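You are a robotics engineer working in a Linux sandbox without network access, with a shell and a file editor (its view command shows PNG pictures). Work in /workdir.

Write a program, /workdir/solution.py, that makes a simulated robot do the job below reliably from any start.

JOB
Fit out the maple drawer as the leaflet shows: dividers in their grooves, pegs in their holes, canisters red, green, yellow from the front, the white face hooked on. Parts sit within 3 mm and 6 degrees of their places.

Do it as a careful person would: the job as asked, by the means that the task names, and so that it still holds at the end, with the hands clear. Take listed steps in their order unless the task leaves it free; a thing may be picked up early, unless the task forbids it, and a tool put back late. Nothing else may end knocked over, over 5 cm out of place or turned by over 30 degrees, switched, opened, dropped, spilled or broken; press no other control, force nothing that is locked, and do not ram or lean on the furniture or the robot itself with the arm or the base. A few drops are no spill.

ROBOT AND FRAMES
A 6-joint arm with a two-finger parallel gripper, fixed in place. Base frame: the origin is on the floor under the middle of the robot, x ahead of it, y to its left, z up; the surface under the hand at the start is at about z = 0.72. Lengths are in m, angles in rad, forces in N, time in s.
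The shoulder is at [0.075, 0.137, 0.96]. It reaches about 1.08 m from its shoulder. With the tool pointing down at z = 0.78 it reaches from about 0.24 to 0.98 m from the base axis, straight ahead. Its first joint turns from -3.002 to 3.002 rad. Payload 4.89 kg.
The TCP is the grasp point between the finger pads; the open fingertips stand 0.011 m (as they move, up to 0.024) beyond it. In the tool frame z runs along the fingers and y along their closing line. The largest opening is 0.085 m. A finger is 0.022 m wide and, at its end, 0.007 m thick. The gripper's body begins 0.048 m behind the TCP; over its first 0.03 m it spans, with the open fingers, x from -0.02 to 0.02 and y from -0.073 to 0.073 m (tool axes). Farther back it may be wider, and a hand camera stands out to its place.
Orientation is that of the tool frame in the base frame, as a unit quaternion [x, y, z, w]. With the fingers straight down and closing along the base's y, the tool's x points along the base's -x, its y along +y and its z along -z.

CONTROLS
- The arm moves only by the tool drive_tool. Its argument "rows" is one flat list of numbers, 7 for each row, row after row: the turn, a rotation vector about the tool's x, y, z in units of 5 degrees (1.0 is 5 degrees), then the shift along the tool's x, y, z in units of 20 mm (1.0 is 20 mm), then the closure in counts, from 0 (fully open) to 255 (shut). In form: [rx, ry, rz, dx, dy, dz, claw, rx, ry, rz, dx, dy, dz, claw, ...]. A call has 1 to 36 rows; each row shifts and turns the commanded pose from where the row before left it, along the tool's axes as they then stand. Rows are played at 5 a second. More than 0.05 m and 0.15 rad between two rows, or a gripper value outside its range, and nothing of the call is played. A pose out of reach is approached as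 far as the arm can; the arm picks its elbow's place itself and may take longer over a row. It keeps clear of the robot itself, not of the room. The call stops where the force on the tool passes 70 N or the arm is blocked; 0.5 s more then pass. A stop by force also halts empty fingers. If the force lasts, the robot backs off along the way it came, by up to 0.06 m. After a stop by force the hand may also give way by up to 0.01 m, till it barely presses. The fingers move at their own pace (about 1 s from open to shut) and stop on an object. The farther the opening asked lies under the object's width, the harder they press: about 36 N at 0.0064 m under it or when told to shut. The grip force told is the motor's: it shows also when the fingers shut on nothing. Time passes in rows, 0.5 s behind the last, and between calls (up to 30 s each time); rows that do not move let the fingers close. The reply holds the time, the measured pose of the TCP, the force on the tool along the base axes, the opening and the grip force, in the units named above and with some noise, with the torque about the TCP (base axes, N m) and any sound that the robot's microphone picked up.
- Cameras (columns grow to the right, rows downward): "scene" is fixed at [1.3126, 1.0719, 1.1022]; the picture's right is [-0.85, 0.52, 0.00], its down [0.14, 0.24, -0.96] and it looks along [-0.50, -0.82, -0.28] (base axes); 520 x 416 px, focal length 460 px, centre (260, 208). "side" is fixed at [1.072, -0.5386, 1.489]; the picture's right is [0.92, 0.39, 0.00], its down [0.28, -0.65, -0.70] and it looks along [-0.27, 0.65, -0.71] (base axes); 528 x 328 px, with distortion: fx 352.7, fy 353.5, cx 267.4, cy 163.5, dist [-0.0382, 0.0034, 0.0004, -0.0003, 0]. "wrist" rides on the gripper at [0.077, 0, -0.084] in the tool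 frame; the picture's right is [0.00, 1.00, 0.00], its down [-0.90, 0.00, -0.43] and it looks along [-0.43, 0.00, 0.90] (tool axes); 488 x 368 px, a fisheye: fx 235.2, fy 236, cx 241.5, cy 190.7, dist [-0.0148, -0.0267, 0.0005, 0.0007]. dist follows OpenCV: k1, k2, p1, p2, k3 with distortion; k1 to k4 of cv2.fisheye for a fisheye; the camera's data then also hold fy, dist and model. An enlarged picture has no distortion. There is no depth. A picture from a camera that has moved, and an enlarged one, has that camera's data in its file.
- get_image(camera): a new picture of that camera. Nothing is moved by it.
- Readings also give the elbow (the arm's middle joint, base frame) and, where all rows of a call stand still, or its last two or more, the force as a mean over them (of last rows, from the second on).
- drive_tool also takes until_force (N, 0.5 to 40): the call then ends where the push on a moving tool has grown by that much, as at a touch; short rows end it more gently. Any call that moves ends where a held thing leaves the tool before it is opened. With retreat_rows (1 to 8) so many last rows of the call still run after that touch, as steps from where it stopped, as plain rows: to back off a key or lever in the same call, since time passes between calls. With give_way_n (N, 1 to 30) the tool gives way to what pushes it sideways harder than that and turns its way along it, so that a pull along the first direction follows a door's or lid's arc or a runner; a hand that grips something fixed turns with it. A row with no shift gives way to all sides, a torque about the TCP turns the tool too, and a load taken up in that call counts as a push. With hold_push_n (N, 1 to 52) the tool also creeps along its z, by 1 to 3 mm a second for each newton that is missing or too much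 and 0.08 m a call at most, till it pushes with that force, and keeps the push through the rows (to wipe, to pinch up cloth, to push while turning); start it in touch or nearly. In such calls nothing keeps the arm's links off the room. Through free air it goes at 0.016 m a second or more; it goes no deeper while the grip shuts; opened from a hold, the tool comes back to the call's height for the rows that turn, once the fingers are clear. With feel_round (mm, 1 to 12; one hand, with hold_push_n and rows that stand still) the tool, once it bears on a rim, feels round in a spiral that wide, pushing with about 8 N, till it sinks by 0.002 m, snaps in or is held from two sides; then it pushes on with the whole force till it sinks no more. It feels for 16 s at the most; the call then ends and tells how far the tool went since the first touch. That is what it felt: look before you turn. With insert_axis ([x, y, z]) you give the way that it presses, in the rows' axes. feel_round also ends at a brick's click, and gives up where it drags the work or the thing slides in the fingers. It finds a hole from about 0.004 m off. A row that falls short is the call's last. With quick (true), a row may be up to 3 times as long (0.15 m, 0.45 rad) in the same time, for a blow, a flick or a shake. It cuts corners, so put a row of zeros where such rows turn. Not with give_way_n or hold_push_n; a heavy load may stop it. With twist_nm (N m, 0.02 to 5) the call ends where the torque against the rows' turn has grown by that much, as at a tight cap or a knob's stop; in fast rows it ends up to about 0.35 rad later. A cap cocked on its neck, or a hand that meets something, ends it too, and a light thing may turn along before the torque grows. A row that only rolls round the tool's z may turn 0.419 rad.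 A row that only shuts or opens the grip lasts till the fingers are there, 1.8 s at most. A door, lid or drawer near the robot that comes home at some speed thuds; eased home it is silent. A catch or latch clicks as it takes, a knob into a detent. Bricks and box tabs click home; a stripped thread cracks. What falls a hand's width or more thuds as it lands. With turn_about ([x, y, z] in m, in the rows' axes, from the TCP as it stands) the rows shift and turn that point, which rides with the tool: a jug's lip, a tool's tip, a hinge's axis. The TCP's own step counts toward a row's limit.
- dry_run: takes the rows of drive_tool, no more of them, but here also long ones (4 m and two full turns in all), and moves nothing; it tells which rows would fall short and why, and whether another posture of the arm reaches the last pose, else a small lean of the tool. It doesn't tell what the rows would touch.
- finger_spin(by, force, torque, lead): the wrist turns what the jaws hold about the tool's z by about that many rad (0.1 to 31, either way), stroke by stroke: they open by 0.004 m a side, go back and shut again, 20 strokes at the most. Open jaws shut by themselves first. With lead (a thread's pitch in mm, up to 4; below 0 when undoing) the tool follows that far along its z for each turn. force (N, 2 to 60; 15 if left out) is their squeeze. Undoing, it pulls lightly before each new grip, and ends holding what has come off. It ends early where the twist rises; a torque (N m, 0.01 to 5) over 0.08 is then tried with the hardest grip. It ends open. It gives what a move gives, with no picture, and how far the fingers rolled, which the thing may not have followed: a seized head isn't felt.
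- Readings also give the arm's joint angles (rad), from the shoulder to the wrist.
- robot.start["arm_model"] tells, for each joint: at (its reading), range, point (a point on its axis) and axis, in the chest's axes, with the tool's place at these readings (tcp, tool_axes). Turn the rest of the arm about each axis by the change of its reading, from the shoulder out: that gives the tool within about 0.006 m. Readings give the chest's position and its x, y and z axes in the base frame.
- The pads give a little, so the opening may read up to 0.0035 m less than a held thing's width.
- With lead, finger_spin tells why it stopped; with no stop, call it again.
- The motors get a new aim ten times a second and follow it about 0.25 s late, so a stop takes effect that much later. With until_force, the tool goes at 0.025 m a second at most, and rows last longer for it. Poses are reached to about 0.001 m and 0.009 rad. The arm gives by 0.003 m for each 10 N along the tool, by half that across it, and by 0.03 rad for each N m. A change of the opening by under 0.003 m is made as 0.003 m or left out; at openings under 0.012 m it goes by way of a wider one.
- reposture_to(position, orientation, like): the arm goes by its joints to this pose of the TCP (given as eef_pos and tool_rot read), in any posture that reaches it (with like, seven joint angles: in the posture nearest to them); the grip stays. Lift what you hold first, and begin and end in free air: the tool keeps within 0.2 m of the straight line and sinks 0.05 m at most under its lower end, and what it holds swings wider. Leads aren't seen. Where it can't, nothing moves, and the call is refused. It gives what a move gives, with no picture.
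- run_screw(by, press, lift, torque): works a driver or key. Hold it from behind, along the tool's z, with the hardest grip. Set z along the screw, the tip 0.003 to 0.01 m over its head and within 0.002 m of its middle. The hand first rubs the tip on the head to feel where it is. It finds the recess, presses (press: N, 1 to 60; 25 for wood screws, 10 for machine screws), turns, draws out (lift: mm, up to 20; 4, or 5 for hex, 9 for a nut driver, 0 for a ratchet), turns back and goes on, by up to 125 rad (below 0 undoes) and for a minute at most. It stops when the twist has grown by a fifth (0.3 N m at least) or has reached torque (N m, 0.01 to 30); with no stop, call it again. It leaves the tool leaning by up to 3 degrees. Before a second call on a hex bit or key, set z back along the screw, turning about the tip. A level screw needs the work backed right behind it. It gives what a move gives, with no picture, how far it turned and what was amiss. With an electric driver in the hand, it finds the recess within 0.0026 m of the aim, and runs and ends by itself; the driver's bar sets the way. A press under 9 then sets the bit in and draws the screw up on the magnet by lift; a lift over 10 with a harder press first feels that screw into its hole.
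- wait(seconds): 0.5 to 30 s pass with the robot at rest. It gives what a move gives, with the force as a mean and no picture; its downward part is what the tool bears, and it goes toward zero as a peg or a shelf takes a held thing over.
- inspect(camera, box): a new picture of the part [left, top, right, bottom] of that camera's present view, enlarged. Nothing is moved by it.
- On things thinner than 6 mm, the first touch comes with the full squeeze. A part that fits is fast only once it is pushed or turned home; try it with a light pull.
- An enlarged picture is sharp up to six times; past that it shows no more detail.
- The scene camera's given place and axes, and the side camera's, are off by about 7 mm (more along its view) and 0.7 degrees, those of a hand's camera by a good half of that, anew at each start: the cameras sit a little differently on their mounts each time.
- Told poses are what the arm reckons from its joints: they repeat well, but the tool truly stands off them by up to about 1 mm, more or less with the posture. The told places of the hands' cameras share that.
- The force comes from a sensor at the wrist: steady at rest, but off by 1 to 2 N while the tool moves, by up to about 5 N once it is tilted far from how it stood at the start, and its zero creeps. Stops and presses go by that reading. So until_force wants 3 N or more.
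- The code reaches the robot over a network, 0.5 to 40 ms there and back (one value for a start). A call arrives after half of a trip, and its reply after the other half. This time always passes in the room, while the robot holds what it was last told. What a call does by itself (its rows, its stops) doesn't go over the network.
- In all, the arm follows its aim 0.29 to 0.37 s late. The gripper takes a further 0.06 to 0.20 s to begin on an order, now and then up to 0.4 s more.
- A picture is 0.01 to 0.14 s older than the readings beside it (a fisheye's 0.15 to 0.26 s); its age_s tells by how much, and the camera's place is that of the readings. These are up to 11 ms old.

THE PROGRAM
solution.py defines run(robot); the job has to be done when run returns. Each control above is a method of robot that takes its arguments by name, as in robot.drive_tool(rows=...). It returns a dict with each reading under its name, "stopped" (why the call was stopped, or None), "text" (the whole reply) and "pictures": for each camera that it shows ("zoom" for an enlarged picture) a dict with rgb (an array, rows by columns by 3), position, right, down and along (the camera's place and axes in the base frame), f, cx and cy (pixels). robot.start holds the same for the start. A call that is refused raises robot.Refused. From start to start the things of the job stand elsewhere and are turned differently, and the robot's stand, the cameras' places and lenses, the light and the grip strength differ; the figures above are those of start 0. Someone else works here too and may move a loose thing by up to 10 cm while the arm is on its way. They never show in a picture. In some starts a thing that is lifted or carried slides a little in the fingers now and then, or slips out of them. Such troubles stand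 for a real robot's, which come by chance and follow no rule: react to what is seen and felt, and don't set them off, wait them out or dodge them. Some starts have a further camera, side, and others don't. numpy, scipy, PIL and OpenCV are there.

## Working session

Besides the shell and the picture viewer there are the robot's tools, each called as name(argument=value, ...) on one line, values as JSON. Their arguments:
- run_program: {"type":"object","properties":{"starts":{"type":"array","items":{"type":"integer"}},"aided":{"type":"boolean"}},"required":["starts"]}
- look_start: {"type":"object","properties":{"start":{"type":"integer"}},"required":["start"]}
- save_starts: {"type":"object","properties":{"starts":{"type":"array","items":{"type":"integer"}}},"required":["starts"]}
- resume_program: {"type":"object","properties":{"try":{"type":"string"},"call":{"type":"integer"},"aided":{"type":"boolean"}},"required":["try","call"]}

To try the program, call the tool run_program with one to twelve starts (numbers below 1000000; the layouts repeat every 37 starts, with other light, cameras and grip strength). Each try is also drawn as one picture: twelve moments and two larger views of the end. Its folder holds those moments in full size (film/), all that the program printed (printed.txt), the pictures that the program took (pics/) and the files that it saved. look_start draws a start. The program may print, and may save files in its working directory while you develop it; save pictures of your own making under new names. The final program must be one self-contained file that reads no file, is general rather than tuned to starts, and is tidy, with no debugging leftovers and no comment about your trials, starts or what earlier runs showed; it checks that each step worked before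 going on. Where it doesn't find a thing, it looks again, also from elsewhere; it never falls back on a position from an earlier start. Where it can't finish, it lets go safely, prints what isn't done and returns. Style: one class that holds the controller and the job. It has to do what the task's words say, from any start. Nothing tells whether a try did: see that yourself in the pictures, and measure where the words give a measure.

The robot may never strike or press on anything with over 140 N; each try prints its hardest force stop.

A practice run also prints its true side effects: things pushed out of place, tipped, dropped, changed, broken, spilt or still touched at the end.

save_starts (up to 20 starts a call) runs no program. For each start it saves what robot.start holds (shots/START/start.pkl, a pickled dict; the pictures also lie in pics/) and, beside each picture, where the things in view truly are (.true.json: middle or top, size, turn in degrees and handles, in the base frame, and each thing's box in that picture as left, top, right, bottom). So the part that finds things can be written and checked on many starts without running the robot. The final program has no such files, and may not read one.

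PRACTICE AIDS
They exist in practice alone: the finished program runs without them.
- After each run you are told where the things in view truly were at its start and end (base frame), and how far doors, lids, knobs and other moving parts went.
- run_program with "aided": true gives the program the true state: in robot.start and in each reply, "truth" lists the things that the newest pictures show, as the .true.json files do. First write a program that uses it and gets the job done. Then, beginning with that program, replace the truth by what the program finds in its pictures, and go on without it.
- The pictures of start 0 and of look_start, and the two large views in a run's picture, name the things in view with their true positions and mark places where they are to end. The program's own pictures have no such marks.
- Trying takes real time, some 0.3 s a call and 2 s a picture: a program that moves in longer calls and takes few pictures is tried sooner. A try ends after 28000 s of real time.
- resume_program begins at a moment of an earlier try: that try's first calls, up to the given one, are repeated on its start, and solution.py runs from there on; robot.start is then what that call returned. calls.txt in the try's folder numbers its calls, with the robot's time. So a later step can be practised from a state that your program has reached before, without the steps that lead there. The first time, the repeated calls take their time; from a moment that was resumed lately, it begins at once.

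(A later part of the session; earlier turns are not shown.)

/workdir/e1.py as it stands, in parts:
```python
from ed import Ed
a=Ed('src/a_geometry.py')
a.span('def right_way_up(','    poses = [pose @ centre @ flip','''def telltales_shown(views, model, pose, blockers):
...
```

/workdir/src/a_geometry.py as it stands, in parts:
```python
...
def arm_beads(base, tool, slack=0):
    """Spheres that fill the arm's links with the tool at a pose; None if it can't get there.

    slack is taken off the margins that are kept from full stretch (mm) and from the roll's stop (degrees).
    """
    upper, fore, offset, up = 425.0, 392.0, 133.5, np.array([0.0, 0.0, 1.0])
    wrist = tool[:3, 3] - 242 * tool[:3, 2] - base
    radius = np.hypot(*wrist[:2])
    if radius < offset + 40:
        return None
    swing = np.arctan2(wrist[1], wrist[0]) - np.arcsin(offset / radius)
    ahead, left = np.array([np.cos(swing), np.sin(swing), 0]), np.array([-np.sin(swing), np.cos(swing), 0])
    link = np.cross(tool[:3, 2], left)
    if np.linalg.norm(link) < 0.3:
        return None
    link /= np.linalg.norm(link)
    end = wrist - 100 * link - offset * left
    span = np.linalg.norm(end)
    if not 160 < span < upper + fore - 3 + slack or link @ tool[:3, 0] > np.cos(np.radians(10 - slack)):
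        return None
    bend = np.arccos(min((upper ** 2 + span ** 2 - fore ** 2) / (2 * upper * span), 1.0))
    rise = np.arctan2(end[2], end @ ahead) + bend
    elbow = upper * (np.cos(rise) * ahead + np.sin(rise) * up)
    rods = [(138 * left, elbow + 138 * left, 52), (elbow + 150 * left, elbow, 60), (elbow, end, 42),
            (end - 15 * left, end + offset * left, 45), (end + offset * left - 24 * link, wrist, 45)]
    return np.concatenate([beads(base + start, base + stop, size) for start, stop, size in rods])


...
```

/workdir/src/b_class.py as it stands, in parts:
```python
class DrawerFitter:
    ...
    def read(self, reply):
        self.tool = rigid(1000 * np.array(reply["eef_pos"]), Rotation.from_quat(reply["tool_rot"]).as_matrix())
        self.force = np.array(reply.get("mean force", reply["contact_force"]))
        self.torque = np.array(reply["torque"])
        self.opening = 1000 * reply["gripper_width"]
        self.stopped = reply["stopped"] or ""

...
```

```bash
cd /workdir && sed -n 470,900p src/b_class.py
```

```text
            pose = fit([view], self.leaflet_model, pose, spread, reaches=(8, 4)).pose
            pose = slide([view], self.leaflet_model, pose, 1, 90)
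            options.append(fit([view], self.leaflet_model, pose, spread, reaches=(8, 4, 2)))
        best = max(options, key=lambda found: found.quality)
        if best.quality > 0.25:
            self.leaflet = levelled(best.pose)
        return best.quality > 0.5

    def search_leaflet(self):
        if not self.held:
            self.aim_fingers(85)
        for x, y in ((220, 0), (270, 70), (240, -70)):
            self.travel(self.within_reach(self.leaflet @ frame(x, y, 520, pitch=20) @ DOWN))
            if self.find_leaflet(self.look_at_leaflet()):
                return
        raise RuntimeError("the leaflet was not found")

    # ------------------------------------------------------ finding the parts

    def search(self, model, around, reach, turns, judge):
        """Looks for a thing near a pose, from one place after another, till judge accepts a find."""
        for distance, yaw, x, y in ((330, 0, 0, 0), (280, 50, 30, 60), (280, -50, -30, -60), (420, 0, -80, 0)):
            self.view_from(carried(around, (x, y, 60)), distance, self.bearing(around) + yaw)
            view = self.look_round(around, reach + 60, reach + 60, 0)
            found = judge(view, scan(view, model, around, reach, turns))
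            if found is not None:
                return found
        return None

    def find_in_holder(self, part):
        """Finds the rack or the block by the parts that still stand in it."""
        parts = [other for other in self.parts if other.kind == part.kind and other.slot is not None]
        box = (x0, y0, _), (x1, y1, top) = self.HOLDER_BOXES[part.kind][0]
        edges = rectangle(x0, x1, y0, y1, top) if part.kind == "peg" else []
        model = joined([(other.model, other.slot) for other in parts], *edges)
        around = self.holders.get(part.kind, self.drawer @ frame(40 if part.kind == "divider" else -150, -350))
        pose = self.search(model, around, 130, 90, lambda _, found: found[0][1] if found[0][0] > 0.25 else None)
        if pose is None:
            raise RuntimeError(f"the {part.name} was not found")
        self.holders[part.kind] = pose
        self.ground += list(carried(pose, corners(box)))
        for other in parts:
            other.pose = pose @ other.slot

    def measure(self, view, part, pose):
        """Fits a part that stands or lies about at that pose."""
        blockers, pivot = self.blockers(part), frame(*carried(pose, middle_of(part.model)))
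        spread = (5, 5, 0.2, 0.05, 0.05, 0 if part.kind == "peg" and abs(pose[2, 2]) > 0.99 else 4)
        if part.kind in ("divider", "face"):
            pose = fit([view], part.model, pose, spread, (3, 1.5), blockers, pivot).pose
            pose = slide([view], part.model, pose, 0, 20, blockers)
        return fit([view], part.model, pose, spread, (3, 2, 1, 0.5), blockers, pivot)

    def find_loose(self, part):
        """Finds a canister or the face, and notes where the others of them stand."""
        def best_in(view, thing, found):
            if found[0][0] < 0.2:
                return None
            fits = [(score, self.measure(view, thing, pose)) for score, pose in found]
            score, best = max(fits, key=lambda item: item[0] * item[1].quality)
            if best.quality < 0.45:
                return None
            return max((best.pose, best.pose @ frame(yaw=180)),
                       key=lambda pose: telltales_shown([view], thing.model, pose, self.blockers(thing)))

        def stand(thing):
            return shifted(around, z=6 if thing is self.face else 0)

        def judge(view, found):
            for other in self.canisters + [self.face]:
                if other is not part and not other.done:
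                    pose = best_in(view, other, scan(view, other.model, stand(other), 230, 90))
                    if pose is not None:
                        self.note(other, pose)
            if found[0][0] < 0.2:
                return None
            near = self.look_round(found[0][1], part.size[0] / 2 + 25, part.size[1] / 2 + 35, part.size[2])
            return best_in(near, part, scan(near, part.model, found[0][1], 25, 90))

        around = self.drawer @ frame(-40, 330)
        pose = self.search(part.model, stand(part), 230, 90, judge)
        if pose is None:
            raise RuntimeError(f"the {part.name} was not found")
        self.note(part, pose)

    def note(self, part, pose):
        part.pose = levelled(pose)
        self.ground.append(pose[:3, 3])
        if part is self.face:
            self.holders["face"] = part.pose

    def surroundings(self, part, wide=False):
        """What lies round a part that has strayed: plain surfaces, and things that may have its colour."""
        low, high = self.known_table()
        table = self.TABLE_BOX if wide else ((*low, -100), (*high, 0))
        plain, others = self.fixtures() + [(table, frame(z=TABLE))], self.loose_things(part) + self.leaflet_obstacles()
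        if part is self.face:
            # It can cover its rest, and would then be taken for that.
            rest = self.HOLDER_BOXES["face"][0]
            return [solid for solid in plain if solid[0] is not rest], others + [(rest, self.holders["face"])]
        return plain, others

    def find_strayed(self, part):
        """Finds a part that fell, moved or didn't go in, however it lies."""
        part.fell = True
        self.rise(max(TABLE + 170 - self.aim[2, 3], 0))
        last, before = part.trail[-1][:2, 3], part.trail[-2:][0][:2, 3]
        back = (before - last) * min(1, 60 / (np.linalg.norm(before - last) + 1))
        seen = []
        for wide, middle in product((False, True), (last + back, before, self.drawer[:2, 3], part.trail[0][:2, 3])):
            if all(wide != other or np.linalg.norm(middle - place) > 90 for other, place in seen):
                seen.append((wide, middle))
                reach, around = 240 if wide else 170, frame(*middle, TABLE)
                look = partial(self.look_round, around, reach, reach, 70)
                views = self.views_round((*middle, TABLE + 30), reach + 130, look)
                guesses = part.trail[-2:] + [self.drawer @ part.place]
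                found = hunt(views, part.model, middle, reach + 30, *self.surroundings(part, wide), guesses)
                if found[0][0] > 0.02 and self.study(part, found[0][1]):
                    return
        raise RuntimeError(f"the {part.name} was not found")

    def study(self, part, pose):
        """Looks from close by at what may be a part. Tells whether it is, and notes how it lies."""
        middle, (plain, others) = carried(pose, middle_of(part.model)), self.surroundings(part, wide=True)
        part.pose = pose
        try:
            views = self.views_round(middle, 170 + 0.4 * max(part.size), lambda: self.look_at(part, pose, 35))
        finally:
            part.pose = None
        score, pose = hunt(views, part.model, middle, 30, plain, others, [pose])[0]
        found = right_way_up(views, part.model, pose, as_blockers(plain + others))
        if score < 0.03 or found.quality < 0.4:
            return False
        sought, pose = part, found.pose
        if part in self.dividers[:3]:
            part, pose = self.tell_apart(part, views, pose, as_blockers(plain + others))
        if part.kind == "peg":
            pose = pose @ frame(yaw=np.degrees(np.arctan2(pose[2, 1], pose[2, 0])))
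        if part is not sought:
            part.trail += [pose, pose]
        part.pose, part.slot = pose, None
        part.done = self.is_in_place(part)
        return part is sought

    def tell_apart(self, sought, views, pose, blockers):
        """Which of the long dividers it is that was found at a pose, and how that one lies."""
        notched = self.dividers[0]
        shown, notches_up = max(((telltales_shown(views, notched.model, flipped, blockers), flipped)
                                 for flipped in (pose, pose @ frame(z=45, roll=180))), key=lambda item: item[0])
        if sought is notched and shown < 0.25:
            return min(self.dividers[1:3], key=lambda other: other.pose is not None), pose
        if not notched.done and shown > 0.35:
            return notched, notches_up
        return sought, pose

    def is_in_place(self, part):
        offsets = [inv(self.drawer @ part.place) @ part.pose @ twin for twin in part.twins]
        return any(np.linalg.norm(offset[:3, 3]) < 2 and offset[2, 2] > 0.998
                   and (part.kind == "peg" or abs(heading(offset)) < 4) for offset in offsets)

    def lose(self, part):
        """Forgets where a part is, keeping that as a clue."""
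        part.trail.append(part.pose)
        part.pose = None

    def locate(self, part):
        if not self.has_strayed(part):
            try:
                return self.find_loose(part) if part.slot is None else self.find_in_holder(part)
            except RuntimeError:
                if not part.trail:
                    raise
        return self.find_strayed(part)

    # ------------------------------------------------------- taking them up

    @staticmethod
    def has_strayed(part):
        return len(part.trail) > 1

    def grips(self, part, pose):
        """Ways to hold a part for putting it in."""
        def tilted(x, z, tilt):
            return grip_at(x - 12 * np.sin(np.radians(tilt)), z, tilt)

        length, width, top = part.size
        if part.kind == "peg":
            return [hold(2 * rise, grip_at(0, top - 3 + rise), opening) for rise in (0, 7, 13) for opening in (32, 24)]
        if part.kind == "canister":
            return [hold(abs(tilt), tilted(0, top + 0.5 + abs(tilt) / 5, tilt), 72)
                    for tilt in (0, 10, -10, 20, -20, 30, -30)]
        if part is self.face:
            offsets, found = (0,), [hold(tilt, tilted(0, top + tilt / 5, tilt), 40) for tilt in (0, 5, 10)]
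        else:
            offsets = (-22,) if length < 200 else (0, -14) if len(part.model.telltales) else (0, -15, -30)
            found = [hold(tilt + (2 * rise - x) / 8, tilted(x, top - 4 + rise + tilt / 4, tilt), 20)
                     for x, tilt, rise in product(offsets, (0, 5, 10, 15), (0, 5, 10, 14, 17))]
        if self.has_strayed(part):
            # A board that lies or leans is taken askew by its top edge, and turns into line as the fingers shut.
            for x, tilt, lean, below in product(offsets, (0, 10), (10, 20, 28, 35), (8, 18, 28.5, 37, 45)):
                found += [hold(30 + (lean / 13) ** 2 - x / 8 + abs(below - 28.5) / 4 + tilt,
                               tilted(x, top + 7.5, tilt), width + 8 + 2 * below * np.sin(np.radians(lean)),
                               frame(z=top - below, roll=roll) @ frame(z=below - top)) for roll in (lean, -lean)]
        return found

    def pinches(self, part, pose):
        """Ways to get hold of a canister that stands too far off to be gripped for putting it in."""
        away = self.bearing(pose) - heading(pose)
        return [hold(abs(askew) + inset + turn / 9 + 2 * rise,
                     grip_at(-inset, part.size[2] - 9 + rise, tilt, side) @ frame(yaw=turn), 85, frame(yaw=askew))
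                for side, askew in product((0, 90), range(-24, 25, 6))
                if np.cos(np.radians(side + askew - away)) > 0.5
                for tilt, inset, turn, rise in product((15, 25, 35, 39, 43, 47, 51, 56), (0, 8, 15), (0, 180), (0, 6))]

    def holds(self, part, pose, rest):
        """Any ways to get hold of a part, however it lies, in which it can be left at rest."""
        middle, half = middle_of(part.model), np.ptp(part.model.cloud, axis=0) / 2
        core, least = half - (1 if part.ledge is not None else 5), 20 if part.kind == "peg" else 32
        around = [(box, inv(pose) @ where) for box, where in self.obstacles(but=part)
                  if clearances(carried(pose, [middle]), [(box, where)])[0] < 130 + half.max()]
        around.append((self.TABLE_BOX, inv(rest)))
        own = [(box, frame()) for box in (part.body, *part.model.boxes)]
        yaws = (0, 10, 20) if part.kind == "peg" else (0, 90, 180, 270)
        sides = [frame(*middle, yaw=yaw) for yaw in yaws] + [frame(z=part.size[2] / 2, roll=roll) for roll in (90, -90)]
        pitches = [frame(pitch=pitch) for pitch in range(0, 360, 15)]
        for side in sides:
            width = self.width_of(part, side)
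            turns = [turn for turn in side @ pitches if max(slant(pose @ turn), slant(rest @ turn)) < 68]
            if width > 70 or not turns:
                continue
            tip = fingertip(width)
            pads = np.array(lattice((-10, 10, 21), (0, 0, 1), (tip - 36, tip, 37)))
            deepest = [turn @ frame(share * across, 0, min(deep + 4, 20) - tip)
                       for turn in turns for across, _, deep in [half @ abs(turn[:3, :3])]
                       for share in (0, 0.2, -0.2, 0.45, -0.45, 0.7, -0.7)]
            for spare in (14, 7):
                wide = hand_beads(width + spare)
                for grasp in backed_off(deepest, [(np.r_[wide, hand_beads(width)], around), (wide, own)]):
                    touch = carried(grasp, pads) - middle
                    touch = touch[(abs(touch) <= core).all(1)]
                    if len(touch) >= least:
                        steep = max(slant(pose @ grasp), slant(rest @ grasp))
                        cost = steep / 4 + 1200 / len(touch) + np.linalg.norm(touch.mean(0)) / 4 - spare / 2
                        yield hold(cost, grasp, width + spare)

    def choose(self, part, grips, rest=None):
        """The cheapest of the grips that leaves room where the part is taken, and at its place or at a rest."""
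        options, obstacles, body, best = [], self.obstacles(but=part), box_beads(part.body), None
        for pose in (part.pose @ twin for twin in part.twins):
            for option in grips(part, pose):
                tool = pose @ option.grip
                roll = abs((heading(tool @ DOWN) - self.bearing(tool) + 190) % 360 - 180)
                whim = 6 * self.random.random() * max(self.setbacks - 1, 0)
                option.cost += slant(tool) / 3 + (roll / 55) ** 3 + whim
                option.pose, option.rest = pose, rest
                options += [option] * (slant(tool) < 72)
        sunk, loose, refusals = min(gap(moved_beads(part.pose, body), obstacles), 0) - 2, self.loose_things(part), []
        for option in sorted(options, key=lambda option: option.cost):
            if best and option.cost > best.cost:
                break
            hand, tool = hand_beads(option.opening), option.pose @ option.grip
            poses = [tool, shifted(tool, z=16), *between(tool, hover_over(tool), 3)]
            shutting = np.linspace(option.opening, self.width_of(part, option.grasp), 5)[1:]
            if (any(self.room(pose, hand, obstacles) < 2 for pose in poses)
                    or any(gap(moved_beads(tool, hand_beads(round(width))), loose) < -1 for width in shutting)
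                    or gap(moved_beads(shifted(tool, z=part.lift) @ inv(option.grasp), body), obstacles) < sunk):
                continue
            option.cost += max(0, 35 - gap(arm_beads(self.base, tool), self.leaflet_obstacles())) / 2
            if best and option.cost >= best.cost or sum(apart(option.grasp, one)[1] < 5 for one in refusals) > 1:
                continue
            if rest is None:
                best = option if self.placing(part, option.grasp) else best
            elif next(self.spots(part, option.pose, option.grasp, rest), None) is None:
                refusals.append(option.grasp)
            else:
                best = option
        return best

    def way_to_take(self, part):
        """A grip by which a part can be put in, or else left where it is handier; None if there is none."""
        ways, standing = [(self.grips, None)], part.kind == "canister" and part.pose[2, 2] > 0.99
        if standing:
            ways.append((self.pinches, frame()))
        if self.has_strayed(part) or not standing:
            ways += [(partial(self.holds, rest=rest), rest) for rest in self.rests(part)]
        return next(filter(None, (self.choose(part, *way) for way in ways)), None)

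    def is_hidden(self, part):
        """Whether most of a part lies behind other things, seen from where the camera is."""
        eye, points = (self.tool @ self.mount)[:3, 3], carried(part.pose, box_beads(part.body)[:, :3])
        behind = [hidden(carried(inv(where), eye), carried(inv(where), points), np.array([box], float))
                  for box, where in self.things(but=part)]
        return np.any(behind, axis=0).mean() > 0.8

    def check_place(self, part):
        """Looks at a part from close by. Tells how far off it was thought to be, or None if it isn't there."""
        before, upright = part.pose, part.pose[2, 2] > 0.99
        if self.is_hidden(part):
            return 0.0
        if upright:
            view = self.look_round(before, part.size[0] / 2 + 14, part.size[1] / 2 + 14, part.size[2])
            guesses = [scan(view, part.model, before, 12, 0 if part.kind == "peg" else 6, count=1)[0][1], before]
        else:
            view, guesses = self.look_at(part, before, 14), [before]
        found = max((self.measure(view, part, pose) for pose in guesses), key=lambda item: item.quality)
        if found.quality < (0.3 if self.has_strayed(part) else 0.5):
            self.lose(part)
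            return None
        part.pose = found.pose
        distance, angle = apart(before, part.pose)
        return max(distance, 1.5 * angle)

    def take(self, part, choice):
        """Looks at a part from just above it and takes it, if it is where it was thought to be."""
        part.pose = choice.pose
        self.aim_fingers(choice.opening)
        self.travel(hover_over(part.pose @ choice.grip))
        offset = self.check_place(part)
        if offset is None or offset > 6:
            return
        skew = frame(y=-np.median(self.skews or [0]))
        tool = part.pose @ choice.grip @ skew
        above = hover_over(tool)
        self.drive([above] + between(above, tool, 3)[:1])
        reached = self.drive([tool], pace=5, until_force=5)
        if not reached and apart(self.tool, tool)[0] < 3:
            reached = self.drive([self.aim @ frame(z=-1.5)], still=2)
        x, _, z = (inv(tool) @ self.tool)[:3, 3]
        width, widest = (self.width_of(part, grip) for grip in (choice.grasp, choice.grip))
        if reached:
            self.set_fingers(0)
        if not reached or not width - 3.5 < self.opening < widest + 4:
            self.set_fingers(choice.opening)
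            self.drive([above])
            self.lose(part)
            raise RuntimeError(f"the fingers did not shut on the {part.name}")
        self.held, self.grasp, self.rest = part, choice.grasp @ skew @ frame(x, 0, z), choice.rest
        part.trail.append(part.pose)
        part.slot = None
        reachable = arm_beads(self.base, shifted(self.aim, z=part.lift)) is not None
        self.glide([shifted(self.aim, z=part.lift if reachable else 16)], pace=22)
        if self.opening > width + 3:
            self.grasp = choice.grip @ inv(choice.grasp) @ self.grasp

    @staticmethod
    def width_of(part, grasp):
        """How wide a part is between the fingers."""
        across = abs(grasp[:3, 1])
        return 16.0 if part.kind == "peg" and across[2] < 0.5 else float(across @ part.size)

    def release_width(self, part, grasp):
        return min(self.width_of(part, grasp) + (33 if part.kind == "canister" else 16), 85)

    # ------------------------------------- what lies badly or is out of reach

    def rests(self, part):
        """Poses over the table that bring a part nearer to standing upright, the best first."""
        def lying(**turn):
            pose = frame(**turn) @ frame(z=-part.size[2] / 2)
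            solid = [point for box in (part.body, *part.model.boxes) for point in corners(box)]
            return shifted(pose, z=-carried(pose, solid)[:, 2].min())

        if part.pose[2, 2] > 0.95:
            return [frame()]
        if part is self.face:
            return [frame(), lying(roll=130)]
        if part.kind == "divider":
            # One that lies flat can be taken by its top edge only where that juts out, as on the drawer's rim.
            return [frame(), shifted(lying(roll=90), z=RIM), lying(roll=90), lying(roll=130)]
        return [frame(), lying(pitch=90), lying(roll=90)]

    def known_table(self):
        """Two corners of the table top as far as things have been seen to stand on it."""
        return np.min(self.ground, 0)[:2] - 30, np.max(self.ground, 0)[:2] + 30

    def table_spots(self, part, here, grasp, rest):
        """Poses on the bare table. Those that are near, take little turning and have room round them come first."""
        low, high = self.known_table()
        cells = np.stack(np.meshgrid(*map(np.arange, low, high - (50, 0), (5, 5)), [TABLE + 3], indexing="ij"), -1)
        waiting = [(np.add(other.body, [[-45], [45]]), other.pose) for other in self.parts
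                   if other is not part and not other.done and other.pose is not None and self.has_strayed(other)]
        space = clearances(cells.reshape(-1, 3), self.things(but=part) + self.leaflet_obstacles() + waiting)
        space, centres = np.pad(space.reshape(cells.shape[:2]), 1), cells[::4, ::4].reshape(-1, 3)[:, :2]
        radii = np.hypot(*(centres - self.base[:2]).T)
        centres = centres[(radii > 430) & (radii < 885)]
        swings = np.degrees(np.arctan2(*(centres - self.base[:2]).T[::-1])) - self.bearing(here)
        outline = lattice(*((low, high, int((high - low) / 25) + 2) for low, high in zip(*part.body)))
        options, unturned = [], heading(here @ grasp) - heading(rest @ grasp)
        for turn in range(-180, 180, 20):
            points = centres[:, None] + carried(frame(yaw=unturned + turn) @ rest, outline)[:, :2]
            rows, columns = np.clip(((points - low) / 5).round().astype(int) + 1, 0, np.subtract(space.shape, 1)).T
            room = space[rows, columns].min(0)
            costs = np.hypot(*(centres - here[:2, 3]).T) + 1.5 * abs(turn - swings / 2) + 4 * np.maximum(60 - room, 0)
            options += [(cost, *centre, unturned + turn) for cost, centre in zip(costs[room > 22], centres[room > 22])]
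        options.sort()
        for index in np.unique((np.linspace(0, 1, 200, endpoint=False) ** 3 * len(options)).astype(int))[:len(options)]:
            _, x, y, yaw = options[index]
            yield frame(x, y, TABLE, yaw) @ rest

    def spots(self, part, here, grasp, rest):
        """Poses in which a part that is held so can be left at rest and taken again, the best first."""
        if rest[2, 3] > RIM and part.kind == "divider":
            found = [self.drawer @ frame(yaw=yaw) @ frame(x, -156) @ rest for yaw in (0, 180) for x in (0, -30, 30)]
        else:
            found = self.table_spots(part, here, grasp, rest)
        obstacles, hand = self.obstacles(but=part), hand_beads(self.release_width(part, grasp))
        lean = twist(np.r_[0, 0, part.size[2], 0.6 * np.cross((0, 0, 1), rest[2, :3])])
        for spot in found:
            again = [shifted(spot @ lean @ grip_at(0, 0, yaw=yaw), z=15) for yaw in (0, 180)]
            tools = spot @ grasp, hover_over(spot @ grasp), shifted(spot @ grasp, z=70)
            if (all(self.room(tool, hand, obstacles) > 1 for tool in tools)
                    and (rest[2, 2] < -0.5 or any(self.room(tool, hand_beads(85), obstacles) > 4 for tool in again))):
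                yield spot

    def set_down(self, part, rest):
        """Leaves the held part at rest, or else back where it was taken, or else on what is right under it."""
        here = self.pose_of(part)
        for spot in [*islice(self.spots(part, here, self.grasp, rest), 12), part.pose]:
            path = self.route(self.aim, shifted(spot @ self.grasp, z=self.sag()))
            if path:
                self.glide(path)
                break
        else:
            spot = shifted(here, z=TABLE - carried(here, corners(part.body))[:, 2].min())
        self.drive([shifted(spot @ self.grasp, z=-3)], pace=3, until_force=4)
        as_meant = path and self.pose_of(part)[2, 3] < spot[2, 3] + 15
        pose = spot if path else self.pose_of(part)
        self.let_go(part, pose, hover_over(self.aim), self.release_width(part, self.grasp))
        if not as_meant or abs(spot[2, :3]).max() < 0.99:
            self.lose(part)
```

```bash
cd /workdir && sed -n 900,1400p src/b_class.py
```

```text
    def would_help(self, part, *changes):
        """Whether there would be a way to take a part with these (part, pose) changes."""
        before = [(other, other.pose) for other, _ in changes]
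        for other, pose in changes:
            other.pose = pose
        choice = self.way_to_take(part)
        for other, pose in before:
            other.pose = pose
        return choice is not None

    def drags(self, part):
        """Poses of the shut fingers on top of a part, each with a shift that both are free to make, the least first."""
        obstacles, hand, (low, high) = self.obstacles(but=part), hand_beads(0), self.known_table()
        solid = np.concatenate([moved_beads(part.pose, box_beads(box)) for box in (part.body, *part.model.boxes)])
        middle, tools = carried(part.pose, middle_of(part.model)), []
        length_way = max(part.size) * part.pose[:2, np.argmax(part.size)]
        for spot in (middle[:2] + share * length_way for share in (0, 0.3, -0.3)):
            top = solid[np.hypot(*(solid[:, :2] - spot).T) < 12, 2].max()
            tools += [frame(*spot, top, toward, lean) @ frame(z=25, yaw=self.bearing(part.pose) - toward + yaw) @ DOWN
                      for lean in (0, 15, 28, 40) for toward in range(0, 360 if lean else 1, 45)
                      for yaw in (0, 30, -30, 60, -60, 90, -90, 135, -135)]
        tools = [tool for tool in tools if min(self.room(shifted(tool, z=z), hand, obstacles) for z in (0, 25)) > 2]
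        sunk = min(gap(solid, obstacles), 0) - 1.5
        ways = [frame(yaw=heading(self.drawer) + angle)[:2, 0] for angle in range(0, 360, 15)]
        for length in (15, 35, 70, 110, 150):
            steps = np.linspace(0, length, length // 7 + 2)
            ways = [way for way in ways if (low < middle[:2] + length * way).all()
                    and (middle[:2] + length * way < high - (60, 20)).all()
                    and all(gap(solid + (*step * way, 0, 0), obstacles) > sunk for step in steps)]
            for way in sorted(ways, key=lambda way: self.random.random())[:8]:
                tool = next((tool for tool in tools if all(self.room(shifted(tool, *step * way), hand, obstacles) > 2
                                                           for step in steps[::-2])), None)
                if tool is not None:
                    yield tool, length * way

    def drag(self, part, tool, shift):
        """Draws a part along under the shut fingers, following it down if it sinks."""
        self.aim_fingers(0)
        self.travel(shifted(tool, z=25))
        self.lose(part)
        free, count, lowest = self.force, int(np.linalg.norm(shift) / 20) + 1, max(tool[2, 3] - 24, TABLE + 24)
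        for step in range(1, count + 1):
            if not self.pressed(free):
                self.drive([shifted(self.aim, z=lowest - self.aim[2, 3])], pace=3, until_force=3)
                self.drive([shifted(self.aim, z=-2.5)], still=2)
            if not self.drive([shifted(self.aim, *shift / count)], pace=5, still=2, until_force=15):
                break
        part.trail.append(shifted(part.trail[-1], *shift * step / count))
        self.glide([shifted(self.aim, z=25)], pace=12)

    def make_room(self, part):
        """For a part that there is no way to take: moves it, a part that waits next to it, or the leaflet."""
        body = moved_beads(part.pose, box_beads(part.body))
        gaps = [(gap(body, [(other.body, other.pose)]), other) for other in self.parts
                if other is not part and not other.done and other.pose is not None]
        near = [other for distance, other in sorted(gaps, key=lambda item: item[0]) if distance < 60]
        if near and self.has_strayed(part) and self.would_help(part, *((other, None) for other in near)):
            for other in near:
                choice = self.choose(other, self.grips, None if other.model is part.model else frame())
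                if choice:
                    return self.take(other, choice)
        drags = list(self.drags(part)) if self.has_strayed(part) else []
        for tool, shift in drags:
            if self.would_help(part, (part, shifted(part.pose, *shift))):
                return self.drag(part, tool, shift)
        aside = self.leaflet_aside(part)
        if aside is not None:
            return self.move_leaflet(aside)
        if not drags:
            raise RuntimeError(f"there is no way to grip the {part.name}")
        return self.drag(part, *drags[self.random.integers(len(drags))])

    def leaflet_path(self, goal):
        """The leaflet's way to a place: back, along the table, and forward. None if something is in it."""
        back = min(self.leaflet[0, 3], goal[0, 3])
        path = [shifted(pose, x=back - pose[0, 3]) for pose in (self.leaflet, goal)] + [goal]
        stand, things = box_beads(((-96, -210, 0), (98, 210, 6))), self.things()
        needed = min(14.0, gap(moved_beads(self.leaflet, stand), things) - 2,
                     gap(moved_beads(self.leaflet_home, stand), things) - 2)
        steps = [step for one, other in zip([self.leaflet] + path, path) for step in between(one, other, 8)]
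        return path if all(gap(moved_beads(step, stand), things) > needed for step in steps) else None

    def leaflet_aside(self, part):
        """The nearest place for the leaflet that leaves the arm room to take the part, if there is one."""
        def helps(pose):
            self.leaflet = pose
            choice, self.leaflet = self.way_to_take(part), here
            return choice is not None

        here = self.leaflet
        for along in range(160, 401, 40) if helps(shifted(here, z=2000)) else ():
            goals = (shifted(self.leaflet_home, -back, -along) for back in range(0, 121, 10))
            goal = next((goal for goal in goals if self.leaflet_path(goal)), None)
            if (goal is not None and goal[1, 3] < here[1, 3] - 25 and helps(shifted(goal, y=40))
                    and self.leaflet_grip(self.leaflet_path(goal)) is not None):
                return goal
        return None

    def leaflet_grip(self, path):
        """A grip on the leaflet's top edge that the arm can follow along the path."""
        steps = [step for one, other in zip([self.leaflet] + path, path) for step in between(one, other, 6)]
        for lean, y, turn in product((0, 25, -25), (0, 60, 120, -60, 170), (90, -90)):
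            grip = frame(-55, y, 263, pitch=-30.4) @ frame(z=-8, roll=lean) @ frame(yaw=turn) @ DOWN
            arms = [(arm_beads(self.base, step @ grip @ frame(z=-back)), step) for step in steps for back in (0, 60)]
            if all(arm is not None and gap(arm, [(box, step @ pose) for box, pose in self.LEAFLET_BOXES]) > 25
                   for arm, step in arms):
                return grip
        return None

    def move_leaflet(self, goal):
        """Carries the leaflet to that place, just off the table."""
        for _ in range(5):
            self.search_leaflet()
            distance, angle = apart(self.leaflet, goal)
            if distance < 20 and angle < 6:
                return
            path = self.leaflet_path(goal)
            grip = path and self.leaflet_grip(path)
            if grip is None:
                break
            self.aim_fingers(50)
            self.travel(self.leaflet @ grip @ frame(z=-60))
            self.drive([self.leaflet @ grip @ frame(z=-42)])
            if self.drive([self.leaflet @ grip], pace=5, until_force=4):
                self.set_fingers(0)
                lifted = [shifted(pose, z=4) @ grip for pose in [self.leaflet] + path]
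                self.drive(lifted + [goal @ grip], pace=14, still=1)
                self.leaflet = levelled(self.tool @ inv(grip))
            self.set_fingers(50)
            self.drive([self.aim @ frame(z=-60)], pace=20)
        raise RuntimeError("the leaflet could not be moved")

    # ------------------------------------------------------- putting them in

    def stages(self, part):
        """Heights over its place at which a part has to pass something, highest first."""
        if part.kind == "divider":
            return (RIM - FLOOR,) if part.size[0] > 200 else (RIM - FLOOR, 45, 22.5)
        return {"peg": (11,), "canister": (RIM - FLOOR - 4, 42), "face": (19,)}[part.kind]

    def over_place(self, part, way, height, out=0.0):
        """A part's pose at a height over its place. way is a turn, and a lean about the front rim."""
        turn, lean = way
        hinge = frame(106, 0, RIM, pitch=-lean) @ frame(out - 106, 0, height - RIM)
        return self.drawer @ hinge @ part.place @ frame(yaw=turn)

    def release_height(self, part, grip):
        """How high over its place the face is let go, so that the fingers stay off the rim."""
        if part is not self.face:
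            return 0.0
        tips = carried(part.place @ grip, [(x, 0, 24) for x in (-11, 11)])
        return max(RIM + 2 - tips[:, 2].min(), 0.0)

    def placing(self, part, grip):
        """The way in which a part that is held so can be put in, if there is one."""
        turns = {"peg": (0, 90, -90), "canister": (0, 180)}.get(part.kind, (0,))
        ways = [(turn, lean) for lean in (range(0, 13, 2) if part is self.face else (0,)) for turn in turns]
        ways.sort(key=lambda way: (way[1], (self.over_place(part, way, 0) @ grip)[0, 0]))
        obstacles, hand = self.obstacles(but=part), hand_beads(part.size[1] + 8)
        needed = -2 if self.held else 0
        for way in ways:
            out = 11 * (part is self.face)
            places = ((self.release_height(part, grip), 0), (self.stages(part)[0] + 14, out),
                      (RIM - part.place[2, 3] + 16, out))
            if all(self.room(self.over_place(part, way, *place) @ grip, hand, obstacles) > needed for place in places):
                return way
        return None

    def round_the_back(self, goal):
        """Stops that keep a peg from passing over the compartments, which are too narrow for the fingers."""
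        (x, y, _), end = carried(inv(self.drawer), self.aim[:3, 3]), inv(self.drawer) @ goal
        if self.held.kind != "peg" or y > 40 or abs(x) < 112 and y > -162:
            return []
        places = [(-150, -200)] * bool(x > -130) + [(-150, end[1, 3])]
        return [self.drawer @ shifted(end, *(place - end[:2, 3])) for place in places]

    def level(self, part):
        """Presses the held part on the rim, which sets it level and tells how deep it is held."""
        self.travel(shifted(self.drawer @ part.ledge @ self.grasp, z=self.sag() + 5))
        self.track_drawer()
        stand, free = self.drawer @ part.ledge, self.force
        if not self.drive([stand @ self.grasp @ frame(z=-15)], pace=5, until_force=4):
            sunk = self.pose_of(part)[2, 3] - stand[2, 3]
            if sunk > 55:
                self.rest = frame()
                self.glide([shifted(self.aim, z=15)])
                raise RuntimeError(f"the {part.name} has swung down in the fingers")
            # It hangs down by its longer end, which is drawn back up by wiping along the rim.
            self.press(8, 5, shifted(self.aim, *stand[:3, 0] * np.clip(self.grasp[0, 3] / 10, -1, 1) * sunk))
        self.press(13, 14)
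        held, pads = self.pose_of(part), frame(*self.grasp[:3, 3])
        grasp = pads @ frame(pitch=-np.degrees(np.arcsin(held[2, 0]))) @ inv(pads) @ self.grasp
        height = (self.tool @ inv(grasp))[2, 3] - stand[2, 3] + 0.5
        bore = self.force[2] - free[2] > 6 and -12 < height < 30
        if bore:
            self.grasp = shifted(grasp, z=height)
        slack = self.grasp[2, 3] - part.size[2]
        if bore and slack > 8:
            self.grip_deeper(part, slack)
            bore = False
        self.glide([shifted(self.aim, z=20)])
        return bore

    def grip_deeper(self, part, depth):
        """Takes a new hold of a part that stands on the rim, the fingers staying close round it."""
        self.aim, self.held = self.tool, None
        self.set_fingers(part.size[1] + 6)
        self.drive([shifted(self.aim, z=-depth)], pace=5)
        self.set_fingers(0)
        self.held, self.grasp = part, shifted(self.grasp, z=-depth)

    def sight(self, part):
        """Looks at the held part and at the drawer, to tell how they stand to each other."""
        length, width, top = part.size
        held = self.pose_of(part)
        if part.ledge is not None:
            end = max(-length / 2 - 10, -137)
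            points = corners(((end, -18, top), (self.grasp[0, 3], 18, top))) + [(end, 0, 0)]
        else:
            points = corners(((-length / 2 - 14, -width / 2 - 14, -8), (length / 2, width / 2 + 14, top)))
        view = self.look(carried(held, points))
        before = view.tool @ inv(self.grasp)
        if part.ledge is not None:
            spread, pads = (3, 0.5, 0.02, 0.01, 0.01, 0.02), before @ frame(*self.grasp[:3, 3])
            pose = fit([view], part.model, before, spread, reaches=(2, 1), pivot=pads).pose
            pose = slide([view], part.model, pose, 0, 9)
        else:
            spread, pads = (0.7, 0.3, 4, 0.03, 2, 0 if part.kind == "peg" else 0.05), view.tool
            pose = slide([view], part.model, before @ frame(z=-8), 2, 12)
        found = fit([view], part.model, pose, spread, reaches=(2, 1, 0.5, 0.5), pivot=pads)
        if found.quality > 0.3:
            self.grasp = inv(found.pose) @ view.tool
            if part.kind == "divider":
                self.skews.append(-self.grasp[1, 3])
        self.track_drawer()

    def pressed(self, free):
        """Whether the held part bears on something, against the readings in free air."""
        return self.force[2] - free[2] > 2.0

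    def wiggle(self, pose, radius):
        """Circles outward round a pose, sinking a little, and comes back to the middle."""
        angles = np.arange(1, 8 * int(np.ceil(radius / 0.7)) + 1) * np.pi / 4
        shares = angles / angles[-1]
        sizes = np.minimum(radius, 0.6 + radius * shares)
        path = [shifted(pose, *step) for step in zip(sizes * np.cos(angles), sizes * np.sin(angles), -2 * shares)]
        self.drive(path + [shifted(pose, z=-2)], still=3)

    def put_in(self, part):
        """Lowers the held part into its place and lets go. Tells whether it went as deep as it should."""
        out = 8.0 if part is self.face else 0.0
        hover = self.stages(part)[0] + {"divider": 6, "peg": 6, "canister": 9, "face": 12}[part.kind]
        clear = max(hover, RIM - part.place[2, 3] + 14)

        def tool_at(height, out=0.0):
            return self.over_place(part, way, height, out) @ self.grasp

        for attempt in range(5):
            if part.ledge is not None and not self.level(part):
                continue
            way = self.placing(part, self.grasp)
            if way is None:
                break
            # A divider's end shows best beyond the rim, against the table.
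            above = self.over_place(part, way, clear, out) @ frame(-34 * (part.kind == "divider")) @ self.grasp
            free = self.force
            self.travel(above, self.round_the_back(above))
            if part.ledge is not None and self.pressed(free):
                self.glide([shifted(self.aim, z=20)])
                continue
            self.sight(part)
            self.glide([tool_at(clear, out), tool_at(hover, out)])
            if clear > hover + 20:
                self.sight(part)
            if out:
                self.drive([tool_at(hover - 3)], pace=3, still=3)
            if self.pass_stages(part, tool_at, 1.4 + 0.5 * attempt):
                lowest = self.release_height(part, self.grasp)
                self.drive([tool_at(lowest - (0 if out else 3))], pace=5, still=2, until_force=14)
                short = self.tool[2, 3] - tool_at(lowest)[2, 3]
                if short < min(self.stages(part)[-1] / 2.5, 10):
                    self.let_go(part, self.over_place(part, (way[0], 0), 0), tool_at(max(hover, 45)))
                    return abs(short) < 2
            self.glide([tool_at(hover), tool_at(clear + 10, out)], pace=12)
        self.rest = frame()
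        raise RuntimeError(f"the {part.name} did not go in")

    def pass_stages(self, part, tool_at, radius):
        """Goes a little past each narrow place, and feels for the way where the part bears on an edge."""
        free = self.force
        # A long divider that bears on one end tips in the fingers with too little force to be felt.
        unfelt = part in self.dividers[:3]
        for height in self.stages(part):
            self.drive([tool_at(height + 2.5), tool_at(height - 3)], pace=7, still=0 if unfelt else 3)
            if unfelt or self.pressed(free):
                self.wiggle(tool_at(height - 3), radius)
                if self.pressed(free):
                    return False
        return True

    def let_go(self, part, pose, above, opening=None):
        self.held, part.pose = None, pose
        part.trail.append(pose)
        self.set_fingers(opening or self.opening + 9)
        self.glide([above], pace=30)

    def feel_height(self, part):
        """Presses on a part with the shut fingers. Tells how far it stands above its place."""
        top = (-22 if part in self.dividers[3:] else 0, 0, part.size[2])
        tips = grip_at(top[0], top[2] - 3)
        way = self.placing(part, tips)
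        if way is None:
            raise RuntimeError(f"the {part.name} can't be felt")
        touch = rigid(carried(self.drawer @ part.place, top), (self.over_place(part, way, 0) @ tips)[:3, :3])
        self.aim_fingers(0)
        self.travel(touch @ frame(z=-48))
        self.press(8, 14)
        height = carried(self.tool, (0, 0, 24))[2] - touch[2, 3]
        self.glide([touch @ frame(z=-48)])
        return height

    def settle_face(self):
        """Eases the face to and fro till its hooks are down in their notches. Tells whether they are."""
        for reach in (4.5, -6.5, 9.0, None):
            height, above = self.feel_height(self.face), self.aim
            if height < 2.5 or reach is None:
                return abs(height) < 2.5
            self.set_fingers(self.face.size[1] + 14)
            self.glide([above @ frame(z=34.5 - max(height - 6, 0))], pace=8)
            self.set_fingers(0)
            rest = shifted(self.aim, z=-4)
            self.drive([rest @ frame(share * reach) for share in (0, 1, -1, 0)], pace=1.2, still=2, until_force=18)
            self.set_fingers(self.face.size[1] + 14)
            self.glide([above])

    # ------------------------------------------------------------- the job

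    def shows_in_place(self, part):
        """Whether a picture from here shows the part where it was put."""
        view = self.look_round(part.pose, part.size[0] / 2 + 12, part.size[1] / 2 + 12, part.size[2])
        spread = (1.5, 1.5, 0.3, 0.05, 0.05, 0 if part.kind == "peg" else 1.5)
        found = fit([view], part.model, part.pose, spread, reaches=(3, 1.5, 0.7, 0.5), blockers=self.blockers(part))
        distance, angle = apart(found.pose, part.pose)
        return found.quality > 0.4 and distance < 3 and angle < 5

    def is_seated(self, part, went_deep):
        """Checks a part that was just put in: by sight, and by touch where that leaves a doubt."""
        if part is self.face:
            return self.settle_face()
        if self.shows_in_place(part) and (went_deep or part.kind == "canister"):
            return True
        return part.kind != "canister" and abs(self.feel_height(part)) < 2

    def straighten(self, peg):
        """Draws a peg upright if it leans in its hole. Tells whether it then stands as it should."""
        home, top = peg.pose, carried(peg.pose, (0, 0, peg.size[2]))
        for _ in range(4):
            self.view_from(top, 170, heading(self.drawer), 5)
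            view = self.look_round(frame(*top), 42, 42, 0)
            if peg_top(view, top, 1.5)[0] > 0.7:
                return True
            shown, shift = peg_top(view, top, 28)
            if shown < 0.6:
                break
            tools = [frame(*top[:2] + 0.85 * shift, top[2] + 25, self.bearing(home) + yaw) @ DOWN
                     for yaw in (0, 45, -45, 90, -90)]
            room = partial(self.room, hand=hand_beads(0), obstacles=self.obstacles(but=peg))
            try:
                self.drag(peg, max(tools, key=room), -shift)
            finally:
                peg.pose = home
        return abs(self.feel_height(peg)) < 2

    def look_over(self, part):
        """Checks that a part is still where it was put."""
        if part.kind == "peg":
            part.done = self.straighten(part)
        else:
            self.view_from(carried(part.pose, (0, 0, part.size[2])), 170, heading(self.drawer), 5)
            part.done = self.shows_in_place(part)
        if not part.done:
            self.lose(part)

    def take_stock(self):
        """Backs away upward after a bump, and looks where the leaflet stands now."""
        self.rise(max(TABLE + 380 - self.aim[2, 3], 0), pace=20)
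        self.search_leaflet()
        self.just_bumped = False

    def work_on(self, part):
        """Takes the next step that a part needs, which may be with another that is in its way."""
        held, lost = self.held, [other for other in self.parts if other.pose is None and other.trail]
        if self.leaflet_home is None:
            self.survey()
        elif self.just_bumped:
            self.take_stock()
        elif held and self.rest is not None:
            self.set_down(held, self.rest)
        elif held:
            held.done = self.is_seated(held, self.put_in(held))
            if not held.done:
                self.lose(held)
        elif part.done:
            self.look_over(part)
        elif lost or part.pose is None:
            self.locate(lost[0] if lost else part)
        elif choice := self.way_to_take(part):
            self.take(part, choice)
        else:
            self.make_room(part)

    def fit_part(self, part):
        self.setbacks = 0
        for _ in range(60):
            if self.setbacks > 6 or self.bumps > 2:
                break
            try:
                self.work_on(part)
            except (RuntimeError, ValueError, self.robot.Refused) as trouble:
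                print(f"{part.name}: {trouble}")
                self.setbacks += 1
                if self.held and self.rest is None and self.setbacks % 3 == 0:
                    self.rest = frame()
            if part.done:
                break
        return part.done

    def complete(self, part):
        """Fits a part. If it fell, also mends what it may have knocked, and then tries again if need be."""
        earlier = [other for other in self.pegs + self.canisters if other.done]
        self.fit_part(part)
        if self.held or not part.fell:
            return part.done
        return all(map(self.fit_part, earlier)) and (part.done or self.fit_part(part))

    def tidy_up(self):
        if self.just_bumped and self.leaflet_home is not None:
            self.take_stock()
        if self.held:
            self.set_down(self.held, frame() if self.rest is None else self.rest)
        if self.leaflet_home is not None and apart(self.leaflet, self.leaflet_home)[0] > 20:
            self.move_leaflet(self.leaflet_home)

    def run(self):
        for part in self.parts:
            if not part.done and not self.complete(part):
                break
        for step in (self.tidy_up, partial(self.rise, 100)):
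            try:
                step()
            except RuntimeError as trouble:
                print(trouble)
        missing = [part.name for part in self.parts if not part.done]
        print("Not done: " + ", ".join(missing) if missing else "The drawer is fitted out.")


def run(robot):
    DrawerFitter(robot).run()
```

```bash
cd /workdir && cp -r src src_v12 && export OMP_NUM_THREADS=1 OPENBLAS_NUM_THREADS=1 && python3 - <<'E'
import re
p='src/a_geometry.py'
s=open(p).read()
old="(end - 15 * left, end + offset * left, 45), (end + offset * left - 24 * link, wrist, 45)]"
new="(end - 15 * left, end + offset * left, 60), (end + offset * left - 24 * link, wrist, 48)]"
assert old in s
open(p,'w').write(s.replace(old,new))
E
cat mock.py | head -80; cat /tmp/mock_after.txt | tail -45
```

```text
"""kinematic mock of the robot: runs the real planning code with known poses"""
from devlib import *
import lay, copy, warnings, phys, traceback
warnings.simplefilter('ignore')
exec(open('/workdir/src/b_class.py').read())
DR=pickle.load(open('/workdir/drawers.pkl','rb'))
class R: pass
class Drop(Exception): pass
class Mock(DrawerFitter):
    near=False
    def say(self,*a): self.notes.append(' '.join(map(str,a)))
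    def true_obstacles(self,but):
        found=[(p.body,self.truth[p.name]) for p in self.parts if p is not but and p is not self.held and p.kind!='peg']
        found+=[(((-7,-7,0),(7,7,66)),self.truth[p.name]) for p in self.pegs if p is not but and p is not self.held]
        return found+self.fixtures()+self.leaflet_obstacles()+[(self.TABLE_BOX,frame(z=TABLE))]
    def play(self,rows,**o):
        for row in rows:
            to=self.tool@rigid(20*np.array(row[3:6]),Rotation.from_rotvec(5*np.array(row[:3]),degrees=True).as_matrix())
            want=85.3-.335*row[6]
            if self.held and self.watch is not None and not o and apart(self.tool,to)[0]>.01: self.watch.append((self.tool,to,self.grasp))
            if self.checking and apart(self.tool,to)[0]>.01:
                hand=np.r_[hand_beads(self.opening),self.load()] if self.held else hand_beads(self.opening)
                for t in between(self.tool,to,3):
                    g=self.room(t,hand,self.true_obstacles(self.target if self.near else None))
                    if g<self.worst[0]-.01 and not o and not (self.held and self.step=='take'): self.worst=(g,self.step)
            self.tool=to
            if not self.held: self.opening=max(min(want,85),0)
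        self.tool=self.aim
        return True
    def set_fingers(self,opening):
        self.aim_fingers(opening); self.opening=opening
        if opening==0 and self.choice is not None: self.opening=self.width_of(self.target,self.choice.grasp)
    def take(self,part,choice):
        self.choice,self.target,self.step,self.near=choice,part,'take',False
        self.say(('take' if choice.rest is None else 'hold')+('' if part is self.main else '*'),'c%.0f s%.0f o%.0f'%(choice.cost,slant(choice.pose@choice.grip),choice.opening)); super().take(part,choice); self.choice=None
    def fit_part(self,part): self.main=part; return super().fit_part(part)
    def make_room(self,part):
        n=len(self.notes)
        try: return super().make_room(part)
        except RuntimeError: self.setbacks+=9; raise
    def check_place(self,part):
        if self.is_hidden(part): self.say("hidden",part.name)
        self.near=True; return 0
    def set_down(self,part,rest):
        self.step='set'; super().set_down(part,rest); self.truth[part.name]=P=phys.settle(part,part.trail[-1],self.true_obstacles(part)) if part.pose is None else part.pose
        self.say('set',np.round(carried(inv(self.drawer)@P,(0,0,part.size[2]/2))),'up%.1f'%P[2,2])
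    def locate(self,part):
        self.step='look'; self.near=False; P=self.truth[part.name]; part.pose=P; part.slot=None
        if part.kind=='peg': part.pose=P@frame(yaw=np.degrees(np.arctan2(P[2,1],P[2,0])))
        part.done=self.is_in_place(part); self.aim_fingers(85)
        if self.checking: self.views_round(carried(P,middle_of(part.model)),170+.4*max(part.size),lambda:0)
    def move_leaflet(self,goal):
        if self.leaflet_grip(self.leaflet_path(goal)) is None: raise RuntimeError('leaflet')
        self.say('leaflet',np.round((goal-self.leaflet)[:2,3])); self.leaflet=goal; self.aim=self.tool=self.within_reach(self.leaflet@frame(220,0,520,pitch=20)@DOWN)
    def level(self,part):
        self.travel(shifted(self.drawer@part.ledge@self.grasp,z=self.sag()+5)); self.aim=self.tool=shifted(self.drawer@part.ledge@self.grasp,z=14); return True
    def sight(self,part): pass
    def pressed(self,free): return False
    def pass_stages(self,*a): self.watch=None; return True
    def put_in(self,part):
        self.step='put'; r=super().put_in(part); self.truth[part.name]=part.pose; return True
    def is_seated(self,*a): return True
    def drag(self,part,tool,shift):
        self.step='drag'; self.aim_fingers(0); self.travel(shifted(tool,z=25)); self.lose(part); self.aim=self.tool=shifted(tool,*shift,25)
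        P=self.truth[part.name]
        for k in range(3): P=phys.settle(part,shifted(P,*shift/3,.5),self.true_obstacles(part))
        self.truth[part.name]=P; part.trail.append(P); self.say('drag',np.round(shift))
def setup(i):
    r=R(); r.start=pickle.load(open(f'/workdir/shots/{i}/start.pkl','rb')); j=Mock(r); L=lay.layout(i); j.robot=None; j.fisheye=None
    j.drawer=DR[i]
    if 'leaflet' in L: c,y,_=L['leaflet'][0]; j.leaflet=frame(c[0],c[1],TABLE,y-90)
    else:
        best=[]
        for cam in ('side','scene'):
            if cam in r.start['pictures']:
                v=mkview(r.start['pictures'][cam]); v.tool=frame(z=5000); best.append(scan(v,j.leaflet_model,j.drawer@frame(-325,0),120,12,count=1)[0])
        j.leaflet=max(best,key=lambda b:b[0])[1]
    j.leaflet_home=j.leaflet; j.ground=[carried(j.leaflet,(-60,0,0)),*carried(j.drawer,corners(j.DRAWER_BOXES[1]))]
    for p in j.canisters: c,y,_=L[p.name][0]; j.note(p,frame(c[0],c[1],TABLE,y-90))
    c,y,_=L['white drawer face'][0]; j.note(j.face,frame(c[0],c[1],TABLE+6,y+180))
0 True worst 0 put ['leaflet [   0. -360.]', 'hold c80 s47 o85', 'set [-145.  395.   34.] up1.0'] 10s
1 True worst 0 put ['leaflet [   0. -280.]', 'hold c45 s39 o85', 'set [-77. 393.  34.] up1.0'] 8s
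2 True worst 0 put ['hold c22 s35 o85', 'set [-69. 382.  34.] up1.0'] 5s
3 True worst 0 put ['leaflet [   0. -320.]', 'hold c20 s43 o85', 'set [-52. 373.  34.] up1.0'] 8s
4 True worst 0 put ['hold c58 s39 o85', 'set [-45. 397.  34.] up1.0'] 5s
5 True worst 0 put [] 4s
6 True worst 0 put ['hold c30 s35 o85', 'set [ -9. 381.  34.] up1.0'] 5s
7 True worst 0 put [] 4s
8 True worst 0 put ['leaflet [ -10. -240.]', 'hold c38 s39 o85', 'set [-53. 361.  34.] up1.0'] 7s
9 True worst 0 put ['hold c12 s35 o85', 'set [-209.  296.   34.] up1.0', 'leaflet [   0. -280.]', 'hold c28 s43 o85', 'set [-109.  356.   34.] up1.0'] 7s
10 True worst 0 put ['hold c48 s35 o85', 'set [-50. 378.  34.] up1.0'] 4s
11 True worst 0 put ['leaflet [   0. -280.]', 'hold c38 s43 o85', 'set [-77. 410.  34.] up1.0'] 8s
12 True worst 0 put [] 4s
13 True worst 0 put ['hold c5 s15 o85', 'set [-276.  358.   34.] up1.0', 'leaflet [   0. -280.]', 'hold c26 s39 o85', 'set [-96. 359.  34.] up1.0'] 8s
14 True worst 0 put ['hold c112 s35 o85', 'set [-42. 392.  34.] up1.0'] 5s
15 True worst 0 put ['leaflet [   0. -280.]', 'hold c26 s43 o85', 'set [-47. 408.  34.] up1.0'] 7s
16 True worst 0 put ['leaflet [ -40. -280.]', 'hold c52 s39 o85', 'set [-99. 394.  34.] up1.0'] 7s
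17 True worst 0 put [] 4s
18 True worst 0 put [] 4s
19 True worst 0 put ['leaflet [   0. -200.]', 'hold c13 s39 o85', 'set [-69. 397.  34.] up1.0'] 6s
20 True worst 0 put ['hold c39 s39 o85', 'set [-54. 358.  34.] up1.0'] 4s
21 True worst 0 put [] 4s
22 True worst 0 put ['hold c36 s39 o85', 'set [-95. 387.  34.] up1.0'] 4s
23 True worst 0 put [] 4s
24 True worst 0 put [] 4s
25 True worst 0 put ['hold c33 s35 o85', 'set [ 30. 358.  34.] up1.0'] 4s
26 True worst 0 put ['hold c5 s15 o85', 'set [ 91. 334.  34.] up1.0'] 4s
27 True worst 0 put ['hold c44 s39 o85', 'set [-115.  365.   34.] up1.0'] 5s
28 True worst 0 put ['hold c27 s35 o85', 'set [-42. 393.  34.] up1.0'] 5s
29 True worst 0 put ['hold c29 s35 o85', 'set [-50. 348.  34.] up1.0'] 5s
30 True worst 0 put ['hold c36 s25 o85', 'set [-71. 375.  34.] up1.0'] 5s
31 True worst 0 put [] 4s
32 True worst 0 put ['hold c25 s39 o85', 'set [-68. 374.  34.] up1.0'] 5s
33 True worst 0 put [] 4s
34 True worst 0 put ['leaflet [-100. -240.]', 'hold c63 s43 o85', 'set [-71. 352.  34.] up1.0'] 8s
35 True worst 0 put [] 4s
36 True worst 0 put ['leaflet [   0. -360.]', 'hold c38 s43 o85', 'set [-175.  369.   34.] up1.0'] 9s
```

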